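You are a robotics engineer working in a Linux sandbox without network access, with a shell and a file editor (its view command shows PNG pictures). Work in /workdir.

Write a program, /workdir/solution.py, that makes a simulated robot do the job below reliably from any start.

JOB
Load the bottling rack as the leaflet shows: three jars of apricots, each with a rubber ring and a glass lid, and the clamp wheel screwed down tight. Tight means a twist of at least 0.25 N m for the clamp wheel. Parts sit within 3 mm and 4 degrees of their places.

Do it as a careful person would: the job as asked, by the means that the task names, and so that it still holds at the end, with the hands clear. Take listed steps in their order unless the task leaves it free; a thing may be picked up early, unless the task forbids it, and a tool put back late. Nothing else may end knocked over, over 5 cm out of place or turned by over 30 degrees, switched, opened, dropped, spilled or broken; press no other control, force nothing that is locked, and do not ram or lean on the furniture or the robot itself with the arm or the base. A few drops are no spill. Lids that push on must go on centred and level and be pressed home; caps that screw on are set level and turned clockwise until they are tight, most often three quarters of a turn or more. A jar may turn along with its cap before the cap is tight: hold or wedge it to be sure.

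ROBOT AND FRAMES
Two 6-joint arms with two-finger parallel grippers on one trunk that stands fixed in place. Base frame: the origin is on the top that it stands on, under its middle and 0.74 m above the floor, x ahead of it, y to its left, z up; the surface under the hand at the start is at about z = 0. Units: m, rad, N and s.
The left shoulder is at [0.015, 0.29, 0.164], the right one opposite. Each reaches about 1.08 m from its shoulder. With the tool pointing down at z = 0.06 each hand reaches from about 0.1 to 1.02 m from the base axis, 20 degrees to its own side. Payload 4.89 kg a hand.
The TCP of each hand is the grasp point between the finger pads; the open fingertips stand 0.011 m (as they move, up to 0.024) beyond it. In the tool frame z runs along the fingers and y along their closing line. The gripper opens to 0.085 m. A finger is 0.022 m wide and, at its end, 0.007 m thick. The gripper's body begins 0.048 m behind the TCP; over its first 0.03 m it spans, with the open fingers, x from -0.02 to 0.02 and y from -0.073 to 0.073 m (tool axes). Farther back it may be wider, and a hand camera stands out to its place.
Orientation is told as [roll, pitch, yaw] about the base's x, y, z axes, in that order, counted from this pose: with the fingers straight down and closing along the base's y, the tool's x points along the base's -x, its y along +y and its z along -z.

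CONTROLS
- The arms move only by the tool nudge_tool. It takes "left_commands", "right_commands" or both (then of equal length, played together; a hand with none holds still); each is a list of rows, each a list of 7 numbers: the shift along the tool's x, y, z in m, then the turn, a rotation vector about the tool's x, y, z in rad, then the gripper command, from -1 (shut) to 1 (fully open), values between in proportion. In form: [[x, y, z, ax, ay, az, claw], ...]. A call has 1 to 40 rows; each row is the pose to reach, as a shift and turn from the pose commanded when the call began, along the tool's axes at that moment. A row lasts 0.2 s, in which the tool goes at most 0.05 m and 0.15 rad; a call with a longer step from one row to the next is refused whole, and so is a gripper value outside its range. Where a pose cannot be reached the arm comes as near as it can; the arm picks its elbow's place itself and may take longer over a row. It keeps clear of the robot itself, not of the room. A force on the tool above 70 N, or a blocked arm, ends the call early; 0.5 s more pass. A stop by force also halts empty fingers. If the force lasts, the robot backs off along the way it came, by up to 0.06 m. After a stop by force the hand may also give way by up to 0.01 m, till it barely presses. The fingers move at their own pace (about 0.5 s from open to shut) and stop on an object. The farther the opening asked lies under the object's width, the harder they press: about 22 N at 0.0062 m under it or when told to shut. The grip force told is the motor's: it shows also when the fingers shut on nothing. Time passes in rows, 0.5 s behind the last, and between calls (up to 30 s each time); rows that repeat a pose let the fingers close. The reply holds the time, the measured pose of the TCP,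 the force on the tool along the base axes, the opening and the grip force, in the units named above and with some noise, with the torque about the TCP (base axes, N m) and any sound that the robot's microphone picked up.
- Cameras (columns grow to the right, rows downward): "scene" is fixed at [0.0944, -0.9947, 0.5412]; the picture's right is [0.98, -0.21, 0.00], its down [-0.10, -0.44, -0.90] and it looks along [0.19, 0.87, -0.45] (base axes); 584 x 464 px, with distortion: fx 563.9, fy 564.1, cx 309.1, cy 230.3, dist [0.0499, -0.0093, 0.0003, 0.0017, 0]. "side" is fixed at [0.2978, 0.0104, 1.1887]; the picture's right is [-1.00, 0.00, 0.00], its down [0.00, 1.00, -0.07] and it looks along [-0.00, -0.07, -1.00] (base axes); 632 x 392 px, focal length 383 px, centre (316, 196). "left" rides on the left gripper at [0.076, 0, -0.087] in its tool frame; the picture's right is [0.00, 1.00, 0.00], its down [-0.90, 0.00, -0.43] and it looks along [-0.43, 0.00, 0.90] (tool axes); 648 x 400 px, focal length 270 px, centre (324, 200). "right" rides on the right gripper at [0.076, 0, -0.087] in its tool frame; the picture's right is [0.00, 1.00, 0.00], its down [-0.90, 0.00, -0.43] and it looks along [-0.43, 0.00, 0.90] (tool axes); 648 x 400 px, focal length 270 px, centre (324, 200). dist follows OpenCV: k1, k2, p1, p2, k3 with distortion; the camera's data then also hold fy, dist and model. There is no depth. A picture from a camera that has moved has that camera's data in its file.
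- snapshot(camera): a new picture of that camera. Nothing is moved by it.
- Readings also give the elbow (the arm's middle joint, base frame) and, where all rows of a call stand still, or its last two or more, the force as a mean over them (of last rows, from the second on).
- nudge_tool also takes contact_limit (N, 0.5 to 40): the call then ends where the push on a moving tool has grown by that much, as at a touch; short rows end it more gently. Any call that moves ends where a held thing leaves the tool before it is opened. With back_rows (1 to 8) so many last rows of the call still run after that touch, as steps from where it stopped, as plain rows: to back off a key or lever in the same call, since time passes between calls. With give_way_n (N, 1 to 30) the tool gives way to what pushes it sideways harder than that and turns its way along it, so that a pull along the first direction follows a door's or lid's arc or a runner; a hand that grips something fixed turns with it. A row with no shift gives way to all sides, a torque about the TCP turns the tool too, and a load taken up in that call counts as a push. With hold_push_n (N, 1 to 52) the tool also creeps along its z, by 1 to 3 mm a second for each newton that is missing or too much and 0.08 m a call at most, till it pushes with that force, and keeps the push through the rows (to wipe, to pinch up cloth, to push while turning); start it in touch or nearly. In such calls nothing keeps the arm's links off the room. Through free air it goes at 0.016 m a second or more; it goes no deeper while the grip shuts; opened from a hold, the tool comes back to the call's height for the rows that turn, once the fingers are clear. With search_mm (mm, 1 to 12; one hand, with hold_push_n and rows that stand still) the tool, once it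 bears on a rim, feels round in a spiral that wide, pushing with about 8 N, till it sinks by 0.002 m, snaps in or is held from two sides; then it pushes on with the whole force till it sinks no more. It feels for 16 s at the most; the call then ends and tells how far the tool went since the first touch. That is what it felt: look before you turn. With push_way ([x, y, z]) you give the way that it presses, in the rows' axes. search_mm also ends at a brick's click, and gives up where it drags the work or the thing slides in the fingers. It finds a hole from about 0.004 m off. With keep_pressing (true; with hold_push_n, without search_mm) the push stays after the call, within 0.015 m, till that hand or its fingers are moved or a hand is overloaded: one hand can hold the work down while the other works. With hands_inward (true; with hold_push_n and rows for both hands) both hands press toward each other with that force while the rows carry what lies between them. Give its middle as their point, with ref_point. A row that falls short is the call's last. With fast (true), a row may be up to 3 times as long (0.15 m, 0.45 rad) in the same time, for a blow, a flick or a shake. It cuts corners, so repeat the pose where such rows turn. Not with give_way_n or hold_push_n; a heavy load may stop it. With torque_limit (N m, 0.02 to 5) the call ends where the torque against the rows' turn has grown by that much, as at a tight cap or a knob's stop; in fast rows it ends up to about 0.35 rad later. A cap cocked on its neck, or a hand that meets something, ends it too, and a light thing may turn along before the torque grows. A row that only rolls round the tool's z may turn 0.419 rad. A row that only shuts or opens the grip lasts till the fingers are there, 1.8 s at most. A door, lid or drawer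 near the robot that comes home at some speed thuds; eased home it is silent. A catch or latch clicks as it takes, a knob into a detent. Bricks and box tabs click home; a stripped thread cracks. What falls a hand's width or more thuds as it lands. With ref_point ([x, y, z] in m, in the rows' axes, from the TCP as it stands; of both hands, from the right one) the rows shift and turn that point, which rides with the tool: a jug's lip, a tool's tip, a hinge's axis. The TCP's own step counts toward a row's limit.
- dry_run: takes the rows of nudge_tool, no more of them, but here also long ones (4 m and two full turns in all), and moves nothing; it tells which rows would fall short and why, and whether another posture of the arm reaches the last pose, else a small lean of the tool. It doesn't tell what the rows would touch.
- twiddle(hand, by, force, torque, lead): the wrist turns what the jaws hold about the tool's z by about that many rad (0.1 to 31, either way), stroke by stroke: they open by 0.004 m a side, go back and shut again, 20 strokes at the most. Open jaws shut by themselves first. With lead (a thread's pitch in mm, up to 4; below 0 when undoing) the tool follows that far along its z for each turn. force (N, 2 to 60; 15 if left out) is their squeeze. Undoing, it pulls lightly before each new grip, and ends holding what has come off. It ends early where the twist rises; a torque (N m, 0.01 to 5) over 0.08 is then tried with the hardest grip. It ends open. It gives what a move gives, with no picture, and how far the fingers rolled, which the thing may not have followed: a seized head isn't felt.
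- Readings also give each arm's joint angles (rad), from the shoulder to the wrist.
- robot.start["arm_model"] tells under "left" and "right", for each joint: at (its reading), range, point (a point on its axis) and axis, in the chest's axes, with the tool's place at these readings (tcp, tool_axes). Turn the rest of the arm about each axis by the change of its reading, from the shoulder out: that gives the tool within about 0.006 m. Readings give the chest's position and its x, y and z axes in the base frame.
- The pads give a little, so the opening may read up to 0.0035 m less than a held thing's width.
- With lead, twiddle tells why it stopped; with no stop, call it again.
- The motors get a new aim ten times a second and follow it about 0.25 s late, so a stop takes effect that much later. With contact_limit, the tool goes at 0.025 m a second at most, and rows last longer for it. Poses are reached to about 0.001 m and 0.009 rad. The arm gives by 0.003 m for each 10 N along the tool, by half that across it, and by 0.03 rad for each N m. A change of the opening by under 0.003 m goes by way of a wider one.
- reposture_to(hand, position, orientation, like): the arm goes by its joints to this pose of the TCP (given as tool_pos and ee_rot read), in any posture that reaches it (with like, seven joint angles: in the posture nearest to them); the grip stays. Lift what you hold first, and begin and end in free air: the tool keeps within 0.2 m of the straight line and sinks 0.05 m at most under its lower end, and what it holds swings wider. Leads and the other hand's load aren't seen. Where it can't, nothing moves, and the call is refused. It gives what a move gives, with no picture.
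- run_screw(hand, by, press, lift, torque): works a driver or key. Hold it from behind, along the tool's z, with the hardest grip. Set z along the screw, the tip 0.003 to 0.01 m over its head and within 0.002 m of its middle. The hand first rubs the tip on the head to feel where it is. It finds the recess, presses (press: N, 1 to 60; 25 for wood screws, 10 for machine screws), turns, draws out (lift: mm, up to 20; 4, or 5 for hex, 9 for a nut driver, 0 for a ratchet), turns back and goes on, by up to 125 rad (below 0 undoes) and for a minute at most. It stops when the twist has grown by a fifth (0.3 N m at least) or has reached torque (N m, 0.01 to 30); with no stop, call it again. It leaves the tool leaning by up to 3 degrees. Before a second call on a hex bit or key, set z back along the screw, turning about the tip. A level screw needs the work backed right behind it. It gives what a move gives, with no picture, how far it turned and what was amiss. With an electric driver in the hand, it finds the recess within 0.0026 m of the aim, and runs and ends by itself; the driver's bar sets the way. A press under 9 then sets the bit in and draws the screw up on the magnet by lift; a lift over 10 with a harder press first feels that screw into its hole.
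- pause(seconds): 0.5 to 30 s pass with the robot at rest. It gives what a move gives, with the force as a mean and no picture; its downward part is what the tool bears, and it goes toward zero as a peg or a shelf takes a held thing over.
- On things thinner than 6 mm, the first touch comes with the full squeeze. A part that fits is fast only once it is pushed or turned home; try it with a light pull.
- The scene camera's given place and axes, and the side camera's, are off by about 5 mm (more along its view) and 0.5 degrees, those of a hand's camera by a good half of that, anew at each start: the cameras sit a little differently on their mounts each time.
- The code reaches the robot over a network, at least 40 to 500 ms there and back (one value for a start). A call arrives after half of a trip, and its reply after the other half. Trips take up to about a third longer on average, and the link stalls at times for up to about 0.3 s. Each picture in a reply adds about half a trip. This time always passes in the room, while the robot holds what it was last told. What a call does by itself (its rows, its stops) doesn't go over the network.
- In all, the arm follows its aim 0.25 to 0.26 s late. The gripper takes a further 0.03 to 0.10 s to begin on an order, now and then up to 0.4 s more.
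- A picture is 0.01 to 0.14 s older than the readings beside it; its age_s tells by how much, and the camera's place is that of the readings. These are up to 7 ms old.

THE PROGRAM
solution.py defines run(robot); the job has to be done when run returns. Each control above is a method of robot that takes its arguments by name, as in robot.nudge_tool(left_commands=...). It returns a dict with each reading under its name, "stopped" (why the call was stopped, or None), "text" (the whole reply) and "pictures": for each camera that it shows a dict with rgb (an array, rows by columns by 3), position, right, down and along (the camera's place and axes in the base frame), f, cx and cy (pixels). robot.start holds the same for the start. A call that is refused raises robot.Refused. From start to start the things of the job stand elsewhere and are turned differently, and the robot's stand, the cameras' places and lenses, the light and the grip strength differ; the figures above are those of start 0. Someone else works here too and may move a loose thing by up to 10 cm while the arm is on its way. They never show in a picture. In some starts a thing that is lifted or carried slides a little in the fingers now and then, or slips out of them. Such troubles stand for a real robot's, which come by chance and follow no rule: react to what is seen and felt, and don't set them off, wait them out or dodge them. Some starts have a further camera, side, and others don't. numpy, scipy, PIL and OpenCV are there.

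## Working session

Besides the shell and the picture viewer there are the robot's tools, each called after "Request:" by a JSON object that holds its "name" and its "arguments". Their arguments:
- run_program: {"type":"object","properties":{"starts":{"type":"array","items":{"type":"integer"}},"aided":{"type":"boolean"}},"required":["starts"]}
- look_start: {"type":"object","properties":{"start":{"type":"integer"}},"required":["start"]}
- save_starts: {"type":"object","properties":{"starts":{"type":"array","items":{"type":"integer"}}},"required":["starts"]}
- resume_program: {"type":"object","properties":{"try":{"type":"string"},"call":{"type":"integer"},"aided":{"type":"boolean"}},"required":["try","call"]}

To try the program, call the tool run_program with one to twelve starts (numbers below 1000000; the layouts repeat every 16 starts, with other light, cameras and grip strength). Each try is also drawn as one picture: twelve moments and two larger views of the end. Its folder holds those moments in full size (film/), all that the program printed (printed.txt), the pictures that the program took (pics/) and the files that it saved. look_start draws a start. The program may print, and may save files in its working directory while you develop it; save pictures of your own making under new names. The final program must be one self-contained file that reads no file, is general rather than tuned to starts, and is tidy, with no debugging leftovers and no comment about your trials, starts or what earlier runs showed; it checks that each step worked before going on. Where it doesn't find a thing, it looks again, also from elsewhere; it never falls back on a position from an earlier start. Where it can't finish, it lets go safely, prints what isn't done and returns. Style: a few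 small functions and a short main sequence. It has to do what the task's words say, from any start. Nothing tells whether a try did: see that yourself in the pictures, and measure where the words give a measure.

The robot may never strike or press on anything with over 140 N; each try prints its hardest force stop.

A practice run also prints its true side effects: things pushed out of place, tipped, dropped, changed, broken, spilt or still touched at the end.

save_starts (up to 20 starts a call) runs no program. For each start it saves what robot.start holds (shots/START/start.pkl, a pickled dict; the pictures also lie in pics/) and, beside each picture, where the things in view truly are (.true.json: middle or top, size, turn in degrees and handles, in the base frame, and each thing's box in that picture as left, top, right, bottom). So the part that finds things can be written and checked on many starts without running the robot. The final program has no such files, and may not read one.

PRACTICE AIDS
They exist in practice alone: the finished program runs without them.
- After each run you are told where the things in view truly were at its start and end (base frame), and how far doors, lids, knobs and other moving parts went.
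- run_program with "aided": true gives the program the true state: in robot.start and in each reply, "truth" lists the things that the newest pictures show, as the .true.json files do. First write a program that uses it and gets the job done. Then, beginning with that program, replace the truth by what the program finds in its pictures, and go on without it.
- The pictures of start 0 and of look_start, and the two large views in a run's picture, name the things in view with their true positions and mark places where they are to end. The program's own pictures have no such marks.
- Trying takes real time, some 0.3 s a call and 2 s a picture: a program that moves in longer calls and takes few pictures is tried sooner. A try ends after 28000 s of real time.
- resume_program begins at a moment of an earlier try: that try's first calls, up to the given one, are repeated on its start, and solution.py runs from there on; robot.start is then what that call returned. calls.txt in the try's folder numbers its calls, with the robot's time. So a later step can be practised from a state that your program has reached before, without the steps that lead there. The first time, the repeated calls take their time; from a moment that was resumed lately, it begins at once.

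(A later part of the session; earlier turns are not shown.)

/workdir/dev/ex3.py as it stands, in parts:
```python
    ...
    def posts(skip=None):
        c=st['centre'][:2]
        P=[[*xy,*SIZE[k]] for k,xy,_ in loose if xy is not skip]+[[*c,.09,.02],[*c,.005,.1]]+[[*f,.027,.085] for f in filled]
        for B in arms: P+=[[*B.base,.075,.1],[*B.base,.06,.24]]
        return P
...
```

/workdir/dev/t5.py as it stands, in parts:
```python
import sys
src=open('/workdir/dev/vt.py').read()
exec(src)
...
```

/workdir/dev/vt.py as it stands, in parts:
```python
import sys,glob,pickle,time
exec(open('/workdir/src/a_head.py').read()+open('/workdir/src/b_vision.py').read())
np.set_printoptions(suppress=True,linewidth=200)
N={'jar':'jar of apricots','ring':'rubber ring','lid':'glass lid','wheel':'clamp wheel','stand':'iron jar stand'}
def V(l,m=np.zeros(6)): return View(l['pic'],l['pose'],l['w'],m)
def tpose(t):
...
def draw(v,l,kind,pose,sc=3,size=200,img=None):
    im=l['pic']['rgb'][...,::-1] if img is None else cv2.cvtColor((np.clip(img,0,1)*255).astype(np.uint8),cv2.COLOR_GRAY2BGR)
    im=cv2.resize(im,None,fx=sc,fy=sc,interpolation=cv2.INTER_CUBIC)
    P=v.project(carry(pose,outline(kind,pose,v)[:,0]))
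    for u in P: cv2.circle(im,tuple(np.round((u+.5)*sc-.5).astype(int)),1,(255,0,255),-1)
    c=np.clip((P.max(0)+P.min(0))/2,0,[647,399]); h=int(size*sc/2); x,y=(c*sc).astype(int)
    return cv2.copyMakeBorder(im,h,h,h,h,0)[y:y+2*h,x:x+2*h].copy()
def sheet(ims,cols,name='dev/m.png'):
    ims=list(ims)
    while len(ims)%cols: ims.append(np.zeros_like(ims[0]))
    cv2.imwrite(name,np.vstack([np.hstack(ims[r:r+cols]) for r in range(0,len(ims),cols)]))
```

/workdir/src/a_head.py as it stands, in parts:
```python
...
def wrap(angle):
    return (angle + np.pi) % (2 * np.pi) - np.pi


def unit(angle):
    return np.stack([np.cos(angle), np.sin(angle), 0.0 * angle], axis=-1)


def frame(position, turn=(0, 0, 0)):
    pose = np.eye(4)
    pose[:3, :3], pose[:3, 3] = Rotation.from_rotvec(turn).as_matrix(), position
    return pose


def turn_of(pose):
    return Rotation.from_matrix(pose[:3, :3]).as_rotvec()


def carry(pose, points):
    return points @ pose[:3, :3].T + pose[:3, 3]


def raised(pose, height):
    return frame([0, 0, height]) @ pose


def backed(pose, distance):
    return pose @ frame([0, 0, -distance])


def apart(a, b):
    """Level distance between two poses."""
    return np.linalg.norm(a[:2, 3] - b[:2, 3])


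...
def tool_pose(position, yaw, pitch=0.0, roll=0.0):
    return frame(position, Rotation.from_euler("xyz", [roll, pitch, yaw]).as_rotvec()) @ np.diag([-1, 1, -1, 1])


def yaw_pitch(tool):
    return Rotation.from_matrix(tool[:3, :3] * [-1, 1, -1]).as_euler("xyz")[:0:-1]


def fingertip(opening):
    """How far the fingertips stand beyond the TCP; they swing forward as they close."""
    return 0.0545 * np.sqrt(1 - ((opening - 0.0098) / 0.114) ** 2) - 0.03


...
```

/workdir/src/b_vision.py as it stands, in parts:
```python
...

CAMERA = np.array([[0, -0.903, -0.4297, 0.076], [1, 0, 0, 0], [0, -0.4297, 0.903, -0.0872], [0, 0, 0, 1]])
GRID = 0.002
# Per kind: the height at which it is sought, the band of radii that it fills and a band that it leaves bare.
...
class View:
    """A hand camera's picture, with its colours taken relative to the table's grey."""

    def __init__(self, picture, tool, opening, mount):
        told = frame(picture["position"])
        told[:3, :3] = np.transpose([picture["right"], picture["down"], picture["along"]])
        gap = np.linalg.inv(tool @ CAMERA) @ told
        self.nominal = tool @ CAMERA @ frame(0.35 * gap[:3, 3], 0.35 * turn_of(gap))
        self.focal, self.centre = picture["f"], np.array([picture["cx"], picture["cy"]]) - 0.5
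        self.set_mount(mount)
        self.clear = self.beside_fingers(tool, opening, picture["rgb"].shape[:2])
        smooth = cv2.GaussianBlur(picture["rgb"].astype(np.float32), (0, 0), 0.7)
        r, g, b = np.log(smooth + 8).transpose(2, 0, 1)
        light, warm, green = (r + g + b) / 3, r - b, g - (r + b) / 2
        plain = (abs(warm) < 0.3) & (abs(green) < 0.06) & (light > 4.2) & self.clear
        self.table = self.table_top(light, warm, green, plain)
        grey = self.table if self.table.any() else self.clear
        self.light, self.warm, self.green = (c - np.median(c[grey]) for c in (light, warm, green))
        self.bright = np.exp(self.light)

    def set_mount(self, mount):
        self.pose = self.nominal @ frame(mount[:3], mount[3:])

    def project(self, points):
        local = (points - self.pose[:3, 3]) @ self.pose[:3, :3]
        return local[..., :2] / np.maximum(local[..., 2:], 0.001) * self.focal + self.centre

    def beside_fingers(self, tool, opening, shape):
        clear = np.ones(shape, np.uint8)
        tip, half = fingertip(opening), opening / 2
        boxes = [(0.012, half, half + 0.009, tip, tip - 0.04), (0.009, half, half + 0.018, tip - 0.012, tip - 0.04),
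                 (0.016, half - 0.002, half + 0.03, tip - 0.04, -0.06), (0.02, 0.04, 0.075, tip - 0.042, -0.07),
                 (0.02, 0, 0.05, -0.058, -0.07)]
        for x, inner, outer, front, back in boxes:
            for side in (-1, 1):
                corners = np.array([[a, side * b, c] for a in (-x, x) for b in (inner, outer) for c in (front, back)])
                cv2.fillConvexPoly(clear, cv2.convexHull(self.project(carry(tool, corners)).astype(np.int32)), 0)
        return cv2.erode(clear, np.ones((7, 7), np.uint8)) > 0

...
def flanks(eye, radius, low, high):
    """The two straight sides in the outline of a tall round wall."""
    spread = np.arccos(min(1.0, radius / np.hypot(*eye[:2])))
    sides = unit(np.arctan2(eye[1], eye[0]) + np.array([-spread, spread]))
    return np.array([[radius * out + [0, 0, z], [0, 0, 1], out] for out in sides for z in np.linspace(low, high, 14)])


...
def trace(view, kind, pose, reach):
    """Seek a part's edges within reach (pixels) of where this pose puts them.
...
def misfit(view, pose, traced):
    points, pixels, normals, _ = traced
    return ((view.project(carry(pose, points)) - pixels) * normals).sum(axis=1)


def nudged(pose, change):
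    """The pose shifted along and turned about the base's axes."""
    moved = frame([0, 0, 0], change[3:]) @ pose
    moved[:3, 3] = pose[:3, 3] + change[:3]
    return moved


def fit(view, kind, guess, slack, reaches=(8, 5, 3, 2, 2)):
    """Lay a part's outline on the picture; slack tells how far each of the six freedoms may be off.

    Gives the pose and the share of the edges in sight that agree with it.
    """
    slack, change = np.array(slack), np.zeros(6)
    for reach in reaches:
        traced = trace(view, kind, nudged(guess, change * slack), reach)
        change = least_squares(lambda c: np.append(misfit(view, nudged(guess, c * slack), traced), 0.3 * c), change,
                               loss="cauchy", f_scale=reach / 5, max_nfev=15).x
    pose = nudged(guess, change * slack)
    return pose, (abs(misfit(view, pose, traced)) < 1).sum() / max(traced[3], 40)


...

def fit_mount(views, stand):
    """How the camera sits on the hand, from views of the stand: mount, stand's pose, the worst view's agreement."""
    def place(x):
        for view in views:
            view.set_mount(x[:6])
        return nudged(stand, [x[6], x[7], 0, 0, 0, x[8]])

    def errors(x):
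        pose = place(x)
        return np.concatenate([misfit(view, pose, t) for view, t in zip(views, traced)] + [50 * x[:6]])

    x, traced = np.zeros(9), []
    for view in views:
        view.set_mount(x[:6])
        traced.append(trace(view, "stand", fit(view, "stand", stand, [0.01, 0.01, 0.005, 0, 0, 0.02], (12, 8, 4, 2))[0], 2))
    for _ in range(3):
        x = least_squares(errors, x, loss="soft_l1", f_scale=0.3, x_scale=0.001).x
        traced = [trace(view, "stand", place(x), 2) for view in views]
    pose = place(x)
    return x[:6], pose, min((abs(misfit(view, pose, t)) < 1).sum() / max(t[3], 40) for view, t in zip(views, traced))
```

```bash
cd /workdir && python - <<'EOF'
s=open('src/b_vision.py').read()
s=s.replace('''CAMERA = np.array([[0, -0.903, -0.4297, 0.076], [1, 0, 0, 0], [0, -0.4297, 0.903, -0.0872], [0, 0, 0, 1]])
''','')
s=s.replace('''    def __init__(self, picture, tool, opening, mount):
        told = frame(picture["position"])
        told[:3, :3] = np.transpose([picture["right"], picture["down"], picture["along"]])
        gap = np.linalg.inv(tool @ CAMERA) @ told
        self.nominal = tool @ CAMERA @ frame(0.35 * gap[:3, 3], 0.35 * turn_of(gap))
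        self.focal, self.centre = picture["f"], np.array([picture["cx"], picture["cy"]]) - 0.5
        self.set_mount(mount)
        self.clear = self.beside_fingers(tool, opening, picture["rgb"].shape[:2])
''','''    def __init__(self, picture, tool, mount, opening):
        self.tool, self.pose = tool, tool @ mount
        self.focal, self.centre = picture["f"], np.array([picture["cx"], picture["cy"]]) - 0.5
        self.clear = self.beside_fingers(opening, picture["rgb"].shape[:2])
''')
s=s.replace('''    def set_mount(self, mount):
        self.pose = self.nominal @ frame(mount[:3], mount[3:])

''','')
s=s.replace("def beside_fingers(self, tool, opening, shape)","def beside_fingers(self, opening, shape)").replace("self.project(carry(tool, corners))","self.project(carry(self.tool, corners))")
a=s.index('def nudged'); b=s.index('def fit(')
s=s[:a]+'''def nudged(pose, change):
    return pose @ frame(change[:3], change[3:])


'''+s[b:]
a=s.index('def fit_mount')
s=s[:a]+'''def fit_mount(views, mount, stand):
    """How the camera sits on the hand, from views of the stand: mount, stand's pose, the worst view's agreement."""
    def place(x):
        for view in views:
            view.pose = view.tool @ nudged(mount, x[:6])
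        return nudged(stand, [x[6], x[7], 0, 0, 0, x[8]])

    def errors(x):
        pose = place(x)
        return np.concatenate([misfit(view, pose, t) for view, t in zip(views, traced)] + [50 * x[:6]])

    slack = [0.01, 0.01, 0.005, 0, 0, 0.02]
    x, traced = np.zeros(9), [trace(view, "stand", fit(view, "stand", stand, slack, (12, 8, 4, 2))[0], 2) for view in views]
    for _ in range(3):
        x = least_squares(errors, x, loss="soft_l1", f_scale=0.3, x_scale=0.001).x
        traced = [trace(view, "stand", place(x), 2) for view in views]
    pose = place(x)
    return nudged(mount, x[:6]), pose, min(agreement(view, pose, t) for view, t in zip(views, traced))
'''
s=s.replace("return pose, (abs(misfit(view, pose, traced)) < 1).sum() / max(traced[3], 40)","return pose, agreement(view, pose, traced)")
s=s.replace('''def nudged(pose''','''def agreement(view, pose, traced):
    """The share of the edges in sight that lie where this pose puts them."""
    return (abs(misfit(view, pose, traced)) < 1).sum() / max(traced[3], 40)


def nudged(pose''')
open('src/b_vision.py','w').write(s)
s=open('dev/vt.py').read()
s=s.replace("def V(l,m=np.zeros(6)): return View(l['pic'],l['pose'],l['w'],m)","CAMERA = np.array([[0, -0.903, -0.4297, 0.076], [1, 0, 0, 0], [0, -0.4297, 0.903, -0.0872], [0, 0, 0, 1]])\ndef V(l,m=None): return View(l['pic'],l['pose'],l.get('mount',CAMERA) if m is None else m,l['w'])")
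open('dev/vt.py','w').write(s)
s=open('src/a_head.py').read()
s=s.replace('''def raised(''','''def between(a, b, share):
    step = np.linalg.inv(a) @ b
    return a @ frame(share * step[:3, 3], share * turn_of(step))


def raised(''')
open('src/a_head.py','w').write(s)
EOF
cat > src/c_motion.py <<'EOF'


# ---------------------------------------------------------------- motion

OPEN, WRIST, WRIST_OFFSET = 0.085, 0.242, 0.133
NEAREST, FARTHEST, MOST_TWIST = 0.275, 0.88, 2.6
LOW, HIGH = 0.18, 0.36  # Heights of travel: over the parts, and over the leaflet and the other arm's base.


class Arm:
    def __init__(self, robot, name):
        self.robot, self.name, self.reply = robot, name, robot.start
        self.side = 1 if name == "left" else -1
        self.base = np.add(robot.start["chest position"], robot.start["arm_model"][name]["point"][0])
        self.aim, self.opening, self.parked, self.calibrated = self.pose, OPEN, False, False
        picture = robot.start["pictures"][name]
        camera = frame(picture["position"])
        camera[:3, :3] = np.transpose([picture["right"], picture["down"], picture["along"]])
        self.mount = np.linalg.inv(self.pose) @ camera

    def read(self, what):
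        return self.reply[f"{self.name}_{what}"]

    @property
    def pose(self):
        roll, pitch, yaw = self.read("ee_rot")
        return tool_pose(self.read("tool_pos"), yaw, pitch, roll)

    def look(self):
        picture = self.robot.snapshot(camera=self.name)["pictures"][self.name]
        return View(picture, self.pose, self.mount, self.read("grip_width"))

    def polar(self, pose):
        """A pose as the arm has it: the wrist's distance and bearing from its base, height, twist and pitch."""
        x, y, _ = backed(pose, WRIST)[:3, 3] - self.base
        distance, bearing = np.hypot(x, y), np.arctan2(y, x)
        yaw, pitch = yaw_pitch(pose)
        return np.array([distance, bearing, pose[2, 3], wrap(yaw - self.heading(distance, bearing)), pitch])

    def heading(self, distance, bearing):
        return bearing + self.side * np.arcsin(min(1.0, WRIST_OFFSET / distance))

    def from_polar(self, distance, bearing, height, twist, pitch):
        wrist = tool_pose(self.base + distance * unit(bearing), self.heading(distance, bearing) + twist, pitch)
        pose = backed(wrist, -WRIST)
        pose[2, 3] = height
        return pose

    def route(self, goal):
        """Up, across and down to the goal; straight, but round the arm's own base and without winding the wrist."""
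        start, end = self.polar(self.pose), self.polar(goal)
        start[2] = end[2] = max(start[2], end[2], HIGH if self.parked else LOW)
        way = np.linspace(start, end, 2 + int(max(abs(end - start)[[1, 3]]) / 0.25))
        spread = abs(end[1] - start[1]) / 2
        chord = way[:, 0] * np.cos(min(spread, 1.2) * 1.0) / np.cos(np.linspace(-1, 1, len(way)) * min(spread, 1.2))
        way[:, 0] = np.maximum(chord, min(start[0], end[0], 0.36))
        return [self.from_polar(*point) for point in way] + [goal]

    def commands(self, poses):
        steps = [np.linalg.inv(self.aim) @ pose for pose in poses]
        rows = [[*step[:3, 3].tolist(), *turn_of(step).tolist(), 2 * self.opening / OPEN - 1] for step in steps]
        return {f"{self.name}_commands": rows}

    def reaches(self, poses):
        return "every row is in reach" in self.robot.dry_run(**self.commands(poses))

    def move(self, poses, step=0.04, **options):
        """Go through the poses; tells whether the arm got to the last one without being stopped."""
        rows = []
        for start, goal in zip([self.aim] + poses, poses):
            change = np.linalg.inv(start) @ goal
            count = 1 + int(max(np.linalg.norm(change[:3, 3]) / step, np.linalg.norm(turn_of(change)) / 0.14))
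            rows += [between(start, goal, (k + 1) / count) for k in range(count)]
        rows += rows[-1:]
        for first in range(0, len(rows), 20):
            part = rows[first:first + 20]
            self.reply = self.robot.nudge_tool(**self.commands(part), **options)
            if self.reply["stopped"]:
                self.aim = self.pose
                return False
            # Rows count from the commanded pose, which the reading shows with some scatter.
            near = np.linalg.norm(self.pose[:3, 3] - part[-1][:3, 3]) < 0.002
            self.aim = between(part[-1], self.pose, 0.35 if near else 1)
        return True

    def grip(self, opening):
        self.opening = opening
        self.move([self.aim, self.aim])
        return self.read("grip_width")

    def travel(self, goal):
        arrived, self.parked = self.move(self.route(goal)), False
        return arrived

    def park(self):
        if not self.parked:
            self.travel(self.from_polar(0.4, self.side * 2.4, HIGH, 0, 0))
            self.parked = True


def hand_points(opening):
    """Points on the fingers, the gripper's body, the wrist and the camera, in the tool frame."""
    half = opening / 2
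    slabs = [(fingertip(opening), 0.011, half + 0.007), (0, 0.011, half + 0.012), (-0.02, 0.016, half + 0.028)]
    points = [[x, s * y, z] for z, width, outer in slabs for x in (-width, 0, width) for y in (half, outer) for s in (-1, 1)]
    points += [[x, y, z] for z in (-0.048, -0.063, -0.078) for x in (-0.02, 0.02) for y in np.linspace(-0.073, 0.073, 13)]
    points += [0.045 * unit(a) + [0, 0, z] for z in np.arange(-0.085, -0.3, -0.03) for a in np.arange(12) * np.pi / 6]
    points += [[x, y, z] for x in (0.055, 0.08, 0.105) for y in (-0.025, 0, 0.025) for z in (-0.072, -0.11)]
    return np.array(points)


def clearance(points, posts):
    """The least gap between points and upright posts, each given as x, y, radius and height."""
    beside = np.linalg.norm(points[:, None, :2] - posts[:, :2], axis=2) - posts[:, 2]
    return np.maximum(beside, points[:, None, 2] - posts[:, 3]).min()
EOF
cat > dev/ex6.py <<'EOF'
import pickle
N={'jar':'jar of apricots','ring':'rubber ring','lid':'glass lid','wheel':'clamp wheel','stand':'iron jar stand'}
LOG=[]
def snap(A,tag):
    s=A.robot.snapshot(camera=A.name)
    LOG.append(dict(hand=A.name,tag=tag,pose=A.pose,w=A.read('grip_width'),pic=s['pictures'][A.name],truth=s['truth']))
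    return s['truth']
def near(tr,kind,xy):
    c=[t for t in tr if t['name']==N[kind]]
    return np.array(min(c,key=lambda t:np.linalg.norm(np.array(t['centre'][:2])-xy[:2]))['centre'])
def run(robot):
  try: main(robot)
  finally: pickle.dump(LOG,open('log.pkl','wb'))
def main(robot):
    arms=[Arm(robot,'left'),Arm(robot,'right')]
    tr=robot.start['truth']
    for A in arms: A.park()
    for A,kinds in zip(arms,(('jar','wheel'),('lid','ring'))):
        c=near(tr,'stand',np.zeros(2)); A.travel(tool_pose([*c[:2],.15],0)); c=near(snap(A,'x'),'stand',c); c[2]=0
        h=np.arctan2(*(c-A.base)[1::-1])+A.side*.3
        for tw,z,pitch in ((-1.5,.14,0),(0,.24,.44),(0,.15,-.3),(1.5,.14,0)):
            T=tool_pose(c+unit(h+tw)*(0.02+.2*pitch)+[0,0,z],h+tw,pitch)
            if A.reaches(A.route(T)): A.travel(T); snap(A,'calib')
        for kind in kinds:
            c=near(tr,kind,np.array([.38,A.side*.3])); A.travel(tool_pose([*c[:2],.13],0)); c=near(snap(A,'x'),kind,c)
            top=c[2]*2 if kind!='ring' else .02; c[2]=0
            h=np.arctan2(*(c-A.base)[1::-1])+A.side*.3
            for tw,z,pitch,d in ((0,.03,0,0),(0,.03,.44,.04),(-1.5,.04,0,.02),(-1.5,.06,-.5,-.1),(1.5,.06,-.5,-.1),(1.5,.03,0,.02),(1.5,.09,0,0),(2.5,.04,-.7,-.08)):
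                T=tool_pose(c+unit(h+tw)*d+[0,0,max(top+z,.10 if pitch<0 else 0)],h+tw,pitch)
                if A.reaches(A.route(T)): A.travel(T); snap(A,'geo '+kind)
                else: print('no',kind,tw)
        A.park()
EOF
cat src/a_head.py src/b_vision.py src/c_motion.py dev/ex6.py > solution.py
```

```text
(no output)
```

Request:
{"name": "run_program", "arguments": {"starts": [9,11], "aided": true}}

```text
start 9: the program ran to its end; ended at 269 s after 152 calls; force stops 0; side effects: none; picture: runs/010_start9/film.png
truly, at the start (base frame, m): iron jar stand middle [0.275, -0.018, 0.05], turned -91.0 degrees; jar of apricots middle [0.151, 0.184, 0.034], turned 81.0 degrees; rubber ring middle [0.224, -0.177, 0.019], turned -101.0 degrees; glass lid middle [0.282, -0.479, 0.007], turned 9.0 degrees; jar of apricots middle [0.4, 0.393, 0.034], turned 90.0 degrees; rubber ring middle [0.208, -0.261, 0.019], turned -101.0 degrees; glass lid middle [0.33, -0.346, 0.007], turned -60.0 degrees; jar of apricots middle [0.264, 0.379, 0.034], turned 83.0 degrees; rubber ring middle [0.191, -0.344, 0.019], turned -101.0 degrees; glass lid middle [0.421, -0.204, 0.007], turned -130.0 degrees; clamp wheel middle [0.339, 0.223, 0.018], turned 105.0 degrees; leaflet middle [0.577, 0.081, 0.133], turned -95.0 degrees
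truly, at the end (base frame, m): iron jar stand middle [0.275, -0.018, 0.05], turned -91.0 degrees; jar of apricots middle [0.151, 0.184, 0.034], turned 81.0 degrees; rubber ring middle [0.224, -0.177, 0.019], turned -101.0 degrees; glass lid middle [0.282, -0.479, 0.007], turned 9.0 degrees; jar of apricots middle [0.4, 0.393, 0.034], turned 90.0 degrees; rubber ring middle [0.208, -0.261, 0.019], turned -101.0 degrees; glass lid middle [0.353, -0.422, 0.007], turned -60.0 degrees; jar of apricots middle [0.264, 0.379, 0.034], turned 83.0 degrees; rubber ring middle [0.191, -0.344, 0.019], turned -101.0 degrees; glass lid middle [0.421, -0.204, 0.007], turned -130.0 degrees; clamp wheel middle [0.339, 0.223, 0.018], turned 105.0 degrees
no ring 0
no ring -1.5
no ring 1.5
no ring 1.5

start 11: the program ran to its end; ended at 244 s after 144 calls; force stops 0; side effects: none; picture: runs/010_start11/film.png
truly, at the start (base frame, m): iron jar stand middle [0.383, 0.055, 0.05], turned -80.0 degrees; jar of apricots middle [0.167, 0.004, 0.034], turned 80.0 degrees; rubber ring middle [0.183, -0.113, 0.019], turned -101.0 degrees; glass lid middle [0.455, -0.149, 0.007], turned 132.0 degrees; jar of apricots middle [0.277, 0.295, 0.034], turned -114.0 degrees; rubber ring middle [0.167, -0.196, 0.019], turned -101.0 degrees; glass lid middle [0.286, -0.261, 0.007], turned -84.0 degrees; jar of apricots middle [0.394, 0.396, 0.034], turned -21.0 degrees; rubber ring middle [0.151, -0.28, 0.019], turned -101.0 degrees; glass lid middle [0.514, -0.322, 0.007], turned 48.0 degrees; clamp wheel middle [0.178, 0.14, 0.018], turned 180.0 degrees; leaflet middle [0.631, 0.019, 0.133], turned -95.0 degrees
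truly, at the end (base frame, m): iron jar stand middle [0.383, 0.055, 0.05], turned -80.0 degrees; jar of apricots middle [0.167, 0.004, 0.034], turned 80.0 degrees; rubber ring middle [0.183, -0.113, 0.019], turned -101.0 degrees; glass lid middle [0.455, -0.149, 0.007], turned 132.0 degrees; jar of apricots middle [0.277, 0.295, 0.034], turned -114.0 degrees; rubber ring middle [0.167, -0.196, 0.019], turned -101.0 degrees; glass lid middle [0.286, -0.261, 0.007], turned -84.0 degrees; jar of apricots middle [0.394, 0.396, 0.034], turned -21.0 degrees; rubber ring middle [0.151, -0.28, 0.019], turned -101.0 degrees; glass lid middle [0.514, -0.322, 0.007], turned 48.0 degrees; clamp wheel middle [0.178, 0.14, 0.018], turned 180.0 degrees
no wheel 1.5
no ring 0
no ring -1.5
no ring 1.5
no ring 1.5
no ring 1.5
no ring 2.5
```

```bash
cd /workdir && cat > dev/t6.py <<'EOF'
exec(open('/workdir/dev/vt.py').read())
D=[]
for f in ('runs/010_start9/log.pkl','runs/010_start11/log.pkl'):
    log=pickle.load(open(f,'rb'))
    for h in('left','right'):
        L=[l for l in log if l['tag']=='calib' and l['hand']==h]
        m,st,q=fit_mount([V(l) for l in L],CAMERA,tr(L[-1],'stand')[0]); print(h,len(L),st[:2,3].round(4),q)
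        for l in log:
            if l['hand']==h and l['tag'].startswith('geo'): l['mount']=m; l['run']=f; D.append(l)
pickle.dump(D,open('dev/geo.pkl','wb'))
ims=[]
for kind in('jar','lid','ring','wheel'):
    L=[l for l in D if l['tag']=='geo '+kind and 'start9' in l['run']]
    for l in ([L[0],L[3],L[-1]] if kind!='ring' else [L[0],L[1],L[-1]]):
        v=V(l); c=carry(l['pose'],np.array([0,0,.03])) if 0 else None
        p=min(tr(L[0],kind),key=lambda p:apart(p,L[0]['pose']))
        s={'jar':200,'lid':133,'ring':133,'wheel':300}[kind]
        ims.append(cv2.resize(draw(v,l,kind,p,round(480/s),s),(480,480)))
sheet(ims,4)
EOF
python dev/t6.py
```

```text
left 4 [ 0.2749 -0.0178] 0.6694444444444444
right 4 [ 0.275  -0.0178] 0.7555555555555555
left 4 [0.3825 0.0548] 0.7722222222222223
right 4 [0.3826 0.0547] 0.7416666666666667
```

View /workdir/dev/m.png

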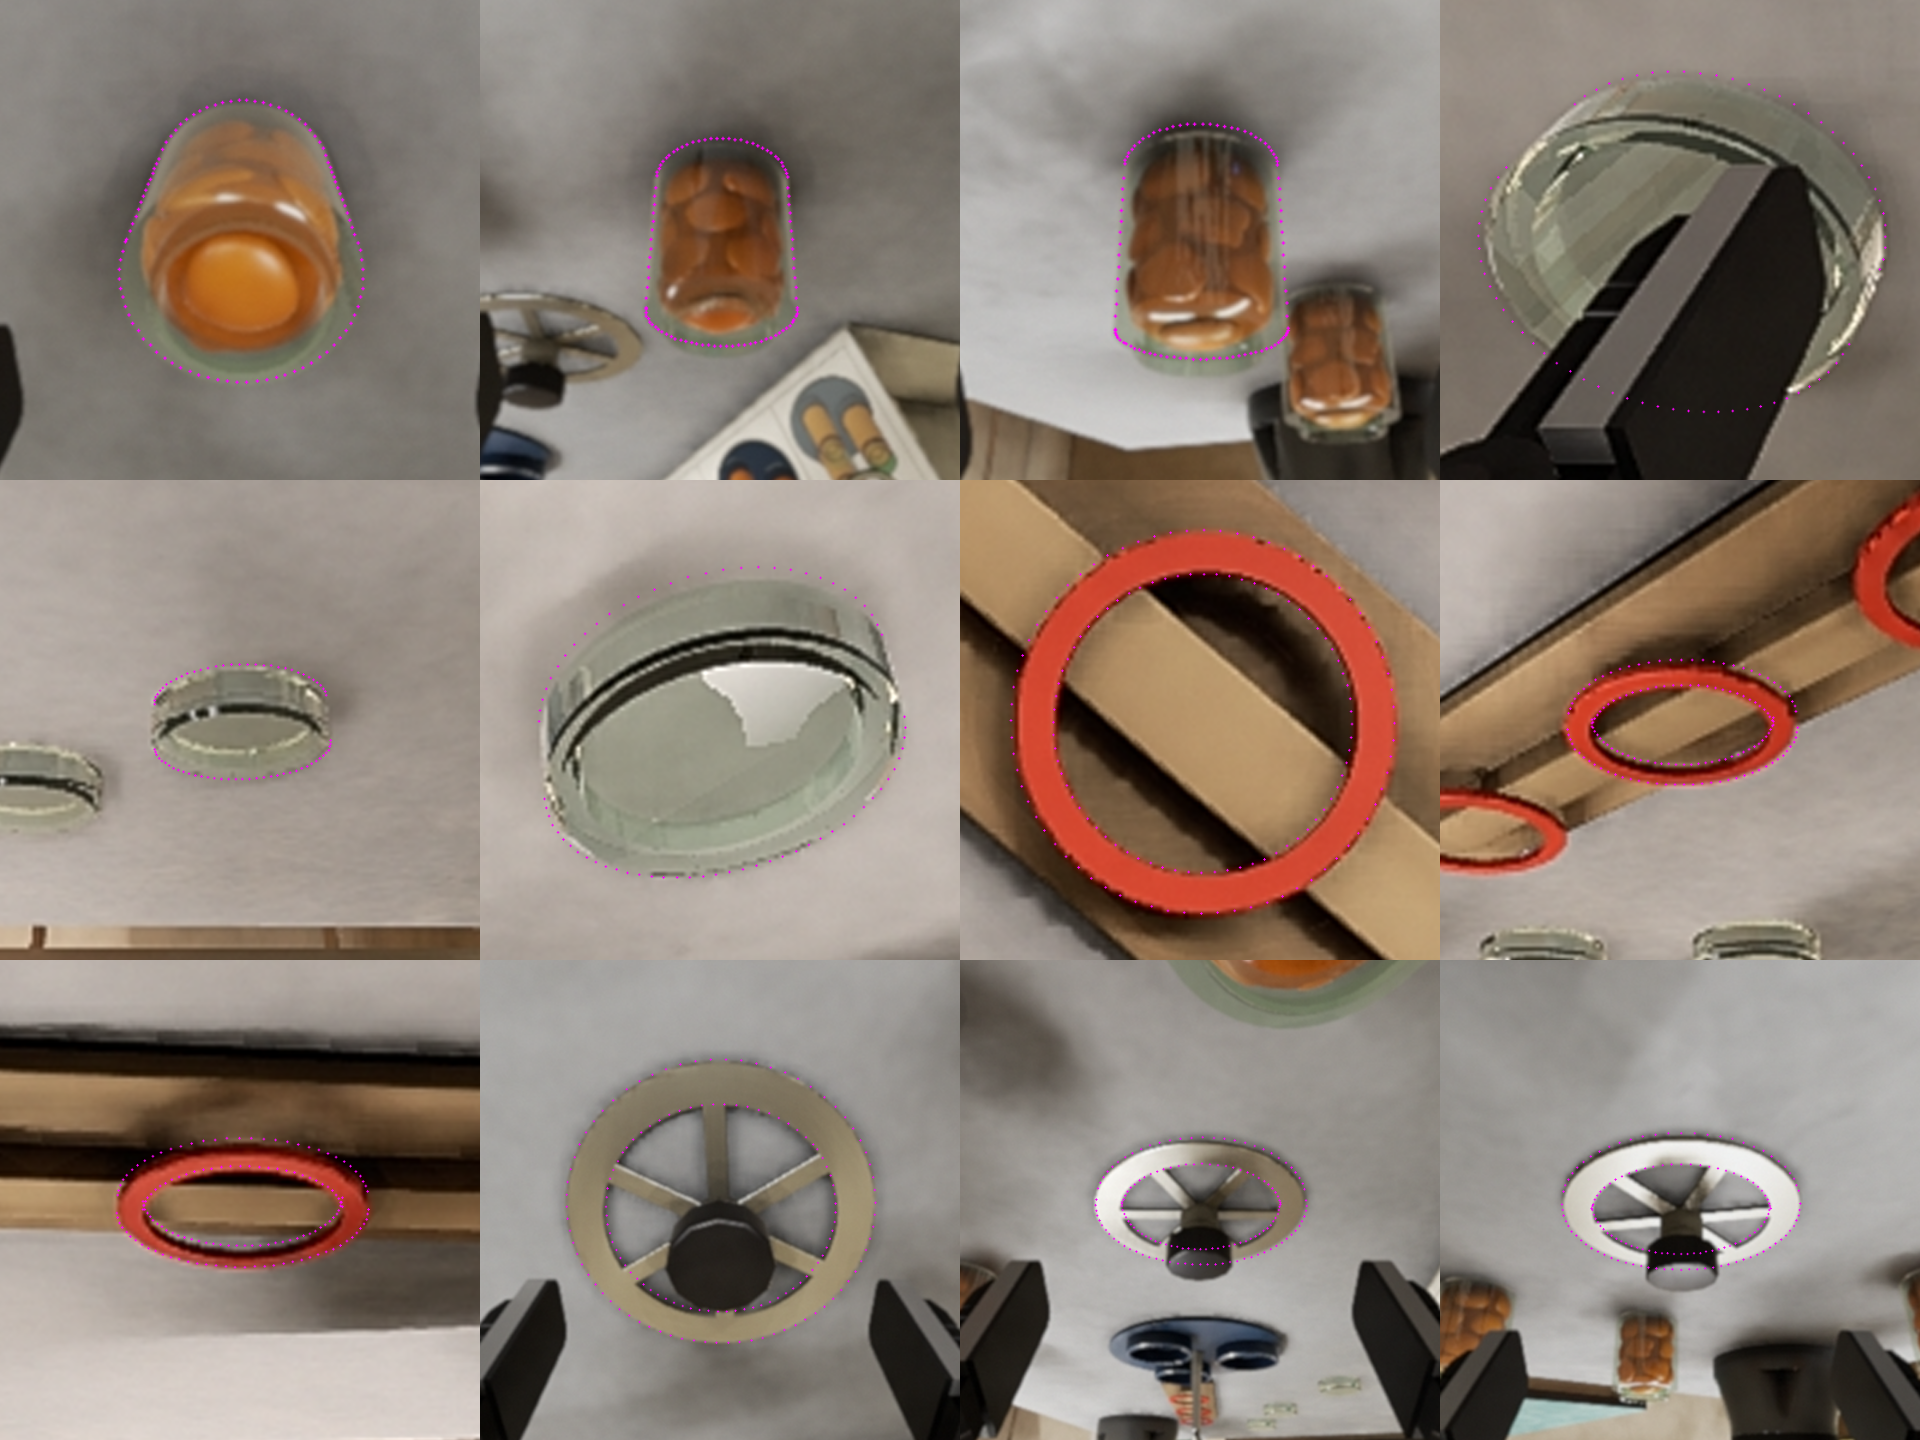

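```bash
cd /workdir && cat > dev/t7.py <<'EOF'
exec(open('/workdir/dev/vt.py').read())
D=pickle.load(open('dev/geo.pkl','rb'))
def wall2(eye,lo,hi,sense,count=72):
    out=unit(np.arange(count)*2*np.pi/count)
    near=sense*((eye-lo[0]*out)*out).sum(1)>0
    r=np.where(near,lo[0],hi[0]); P=r[:,None]*out; P[:,2]=np.where(near,lo[1],hi[1])
    return np.stack([P,np.cross([0,0,1],out),sense*out],1)
P0={'jar':[27,0,27,60,27],'lid':[27,0,27,14],'ring':[27,0,27,3,21.5,0,21.5,3],'wheel':[59,0,59,4,45,0,45,4]}
def outline(kind,pose,view):
    eye=carry(np.linalg.inv(pose),view.pose[:3,3]); p=np.array(PAR)/1000
    E=[wall2(eye,p[0:2],p[2:4],1)]
    if kind=='jar': E.append(flanks(eye,p[4],.008,.055))
    if len(p)==8: E.append(wall2(eye,p[4:6],p[6:8],-1))
    return np.concatenate(E)
def trace2(view,kind,pose,reach):
    pts,pix,nor,n=trace(view,kind,pose,reach); allp=outline(kind,pose,view)[:,0]
    idx=[np.abs(allp-p).sum(1).argmin() for p in pts]
    return idx,pix,nor,n
for kind in P0:
    PAR=np.array(P0[kind],float); n=len(PAR)
    L=[l for l in D if l['tag']=='geo '+kind]; runs=sorted({l['run'] for l in L})
    st={}
    for r in runs:
        l=[l for l in L if l['run']==r][0]; st[r]=min(tr(l,kind),key=lambda p:apart(p,l['pose']))
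    S=[]
    for l in L:
        v=V(l); d=v.pose[:3,3]-st[l['run']][:3,3]; ang=np.degrees(np.arctan2(np.hypot(*d[:2]),d[2]))
        if ang<(45 if kind in('jar','wheel') else 70): S.append((v,runs.index(l['run']),ang))
    x=np.r_[PAR,np.zeros(4)]
    def pose(x,k): return frame([*x[n+2*k:n+2*k+2]/1000,0])@st[runs[k]]
    for it,reach in enumerate((4,3,2,2,2)):
        PAR=x[:n]; T=[trace2(v,kind,pose(x,k),reach) for v,k,_ in S]
        def err(x,sep=False):
            global PAR; PAR=x[:n]
            e=[((v.project(carry(pose(x,k),outline(kind,st[runs[k]],v)[t[0],0]))-t[1])*t[2]).sum(1) for (v,k,_),t in zip(S,T)]
            return e if sep else np.concatenate(e+[.3*(x[:n]-P0[kind])])
        x=least_squares(err,x,loss='soft_l1',f_scale=.3).x
    print(kind,x.round(2))
    PAR=x[:n]
    for (v,k,a),e,t in zip(S,err(x,True),T):
        p,q=fit(v,kind,pose(x,k),[.005,.005,0,0,0,0]); p3,q3=fit(v,kind,pose(x,k),[.005,.005,.005,0,0,0])
        print(f"   {k} ang {a:.0f} n {len(e)}/{t[3]} mean {e.mean():.2f} mad {np.median(abs(e)):.2f}",((p-pose(x,k))[:2,3]*1000).round(1),round(q,2),((p3-pose(x,k))[:3,3]*1000).round(1))
EOF
python dev/t7.py
```

```text
jar [27.81  4.4  26.9  61.   27.43  0.51 -0.05  0.06  0.34]
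   1 ang 21 n 95/100 mean -0.06 mad 0.42 [ 0.  -0.2] 0.84 [-0.3 -0.2  0.6]
   1 ang 3 n 72/100 mean 0.04 mad 0.83 [0.6 0.1] 0.72 [ 0.6  0.1 -0.1]
   1 ang 14 n 91/100 mean -0.04 mad 0.59 [-0.4 -0.3] 0.79 [-0.4 -0.2  0.3]
   1 ang 15 n 80/100 mean -0.10 mad 0.79 [-0.3  0.7] 0.75 [-0.3  0.7  0. ]
   1 ang 16 n 90/100 mean -0.19 mad 0.37 [-0.2 -0. ] 0.82 [-0.1 -0.4  0.6]
   0 ang 22 n 98/100 mean 0.01 mad 0.36 [-0.3 -0. ] 0.9 [-0.3 -0.1  0. ]
   0 ang 3 n 72/100 mean 0.12 mad 0.41 [0.3 0.1] 0.72 [ 0.3  0.  -0.4]
   0 ang 16 n 92/100 mean 0.20 mad 0.19 [-0.  0.] 0.87 [ 0.  -0.1 -0.4]
   0 ang 17 n 95/100 mean 0.08 mad 0.20 [-0.1  0.1] 0.92 [-0.1  0.1 -0.1]
   0 ang 17 n 96/100 mean -0.12 mad 0.31 [-0.1 -0.2] 0.91 [ 0.  -0.7  1.2]
lid [26.45  1.28 26.71 12.96  0.31  0.43 -0.11  0.31]
   1 ang 45 n 37/43 mean 0.22 mad 0.47 [0.3 0.3] 0.72 [-0.3  0.6  0.8]
   1 ang 28 n 48/53 mean 0.30 mad 0.57 [0.4 0.4] 0.85 [ 0.4  0.3 -0.1]
   1 ang 44 n 69/72 mean -0.06 mad 0.69 [-0.  -0.5] 0.72 [-0.   0.8  1.3]
   1 ang 65 n 72/72 mean -0.25 mad 0.27 [-0.2 -0.2] 0.97 [-0.5  2.4  1.3]
   1 ang 45 n 68/72 mean -0.11 mad 0.55 [ 0.5 -0.3] 0.76 [-0.2 -1.3  1.3]
   1 ang 18 n 38/39 mean -0.25 mad 0.63 [0.2 0.3] 0.82 [ 0.8  0.4 -1.6]
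   1 ang 10 n 72/72 mean -0.23 mad 0.31 [-0.2  0. ] 0.99 [-0.4  0.1  0.9]
   1 ang 49 n 72/72 mean -0.10 mad 0.53 [-0.5 -0.4] 0.86 [ 0.5 -0.7  1.1]
   0 ang 32 n 68/72 mean 0.14 mad 0.64 [-0.3 -0. ] 0.78 [ 0.3  0.3 -1.1]
   0 ang 4 n 72/72 mean -0.01 mad 0.35 [0.3 0.1] 1.0 [0.3 0.1 0.1]
   0 ang 22 n 62/72 mean 0.16 mad 0.65 [-0.3  0.4] 0.72 [-0.1 -2.  -3.6]
   0 ang 56 n 71/72 mean -0.09 mad 0.36 [ 0.2 -0. ] 0.9 [-0.3  1.4  1. ]
   0 ang 57 n 67/72 mean -0.08 mad 0.27 [0.1 0.1] 0.92 [ 0.4 -1.   0.8]
   0 ang 24 n 56/72 mean 0.48 mad 0.93 [-0.  -0.7] 0.67 [-0.7  4.4 -7. ]
   0 ang 22 n 65/72 mean 0.20 mad 0.28 [ 0.  -0.1] 0.82 [-0.6  4.9 -7.9]
   0 ang 60 n 72/72 mean -0.02 mad 0.30 [-0.1 -0. ] 0.92 [ 0.  -0.1  0.1]
ring [26.57  0.27 27.19  2.87 21.23  1.38 20.98  3.75  0.68  0.22 -0.1   0.32]
   1 ang 3 n 135/144 mean 0.09 mad 0.34 [0.2 0.1] 0.87 [ 0.2  0.1 -0.1]
   1 ang 60 n 144/144 mean -0.02 mad 0.39 [-0.5 -0.6] 0.95 [ 0.1 -1.6 -0.7]
   1 ang 22 n 132/144 mean -0.01 mad 0.38 [-0.1  0.1] 0.83 [ 0.1 -0.1  0.9]
   1 ang 62 n 127/144 mean -0.02 mad 0.44 [-0.4 -0.5] 0.8 [-0.3 -0.5  0. ]
   0 ang 3 n 137/144 mean -0.21 mad 0.25 [0. 0.] 0.83 [ 0.   0.  -0.1]
   0 ang 60 n 143/144 mean -0.15 mad 0.31 [-0.5 -0. ] 0.96 [ 0.3 -0.8 -0.6]
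wheel [58.78  0.63 58.8   3.19 44.3   2.82 44.08  1.57  0.47 -0.02 -0.05 -0.15]
   1 ang 25 n 131/144 mean -0.10 mad 0.42 [ 0.3 -0. ] 0.86 [0.2 0.  0.5]
   1 ang 4 n 73/144 mean 0.04 mad 0.42 [ 0.3 -0.3] 0.49 [ 0.5 -0.3 -0.6]
   1 ang 18 n 77/144 mean -0.06 mad 0.39 [-0.3  0. ] 0.52 [-0.3  0.   0. ]
   1 ang 18 n 102/144 mean -0.02 mad 0.45 [-0.2  0.3] 0.69 [-0.2  0.3 -0. ]
   1 ang 18 n 106/144 mean -0.04 mad 0.24 [-0.2 -0.1] 0.71 [-0.1  0.  -0.4]
   0 ang 26 n 132/143 mean 0.06 mad 0.28 [-0.1  0.2] 0.9 [-0.   0.2 -0. ]
   0 ang 4 n 76/144 mean 0.05 mad 0.24 [ 0.1 -0.2] 0.51 [ 0.1 -0.2 -0.1]
   0 ang 18 n 61/144 mean -0.06 mad 0.23 [0.1 0. ] 0.4 [ 0.1 -0.  -0.2]
   0 ang 20 n 133/144 mean 0.02 mad 0.17 [0.1 0. ] 0.92 [0. 0. 0.]
   0 ang 19 n 132/144 mean 0.05 mad 0.24 [-0.2 -0.1] 0.91 [-0.2 -0.1 -0. ]
```

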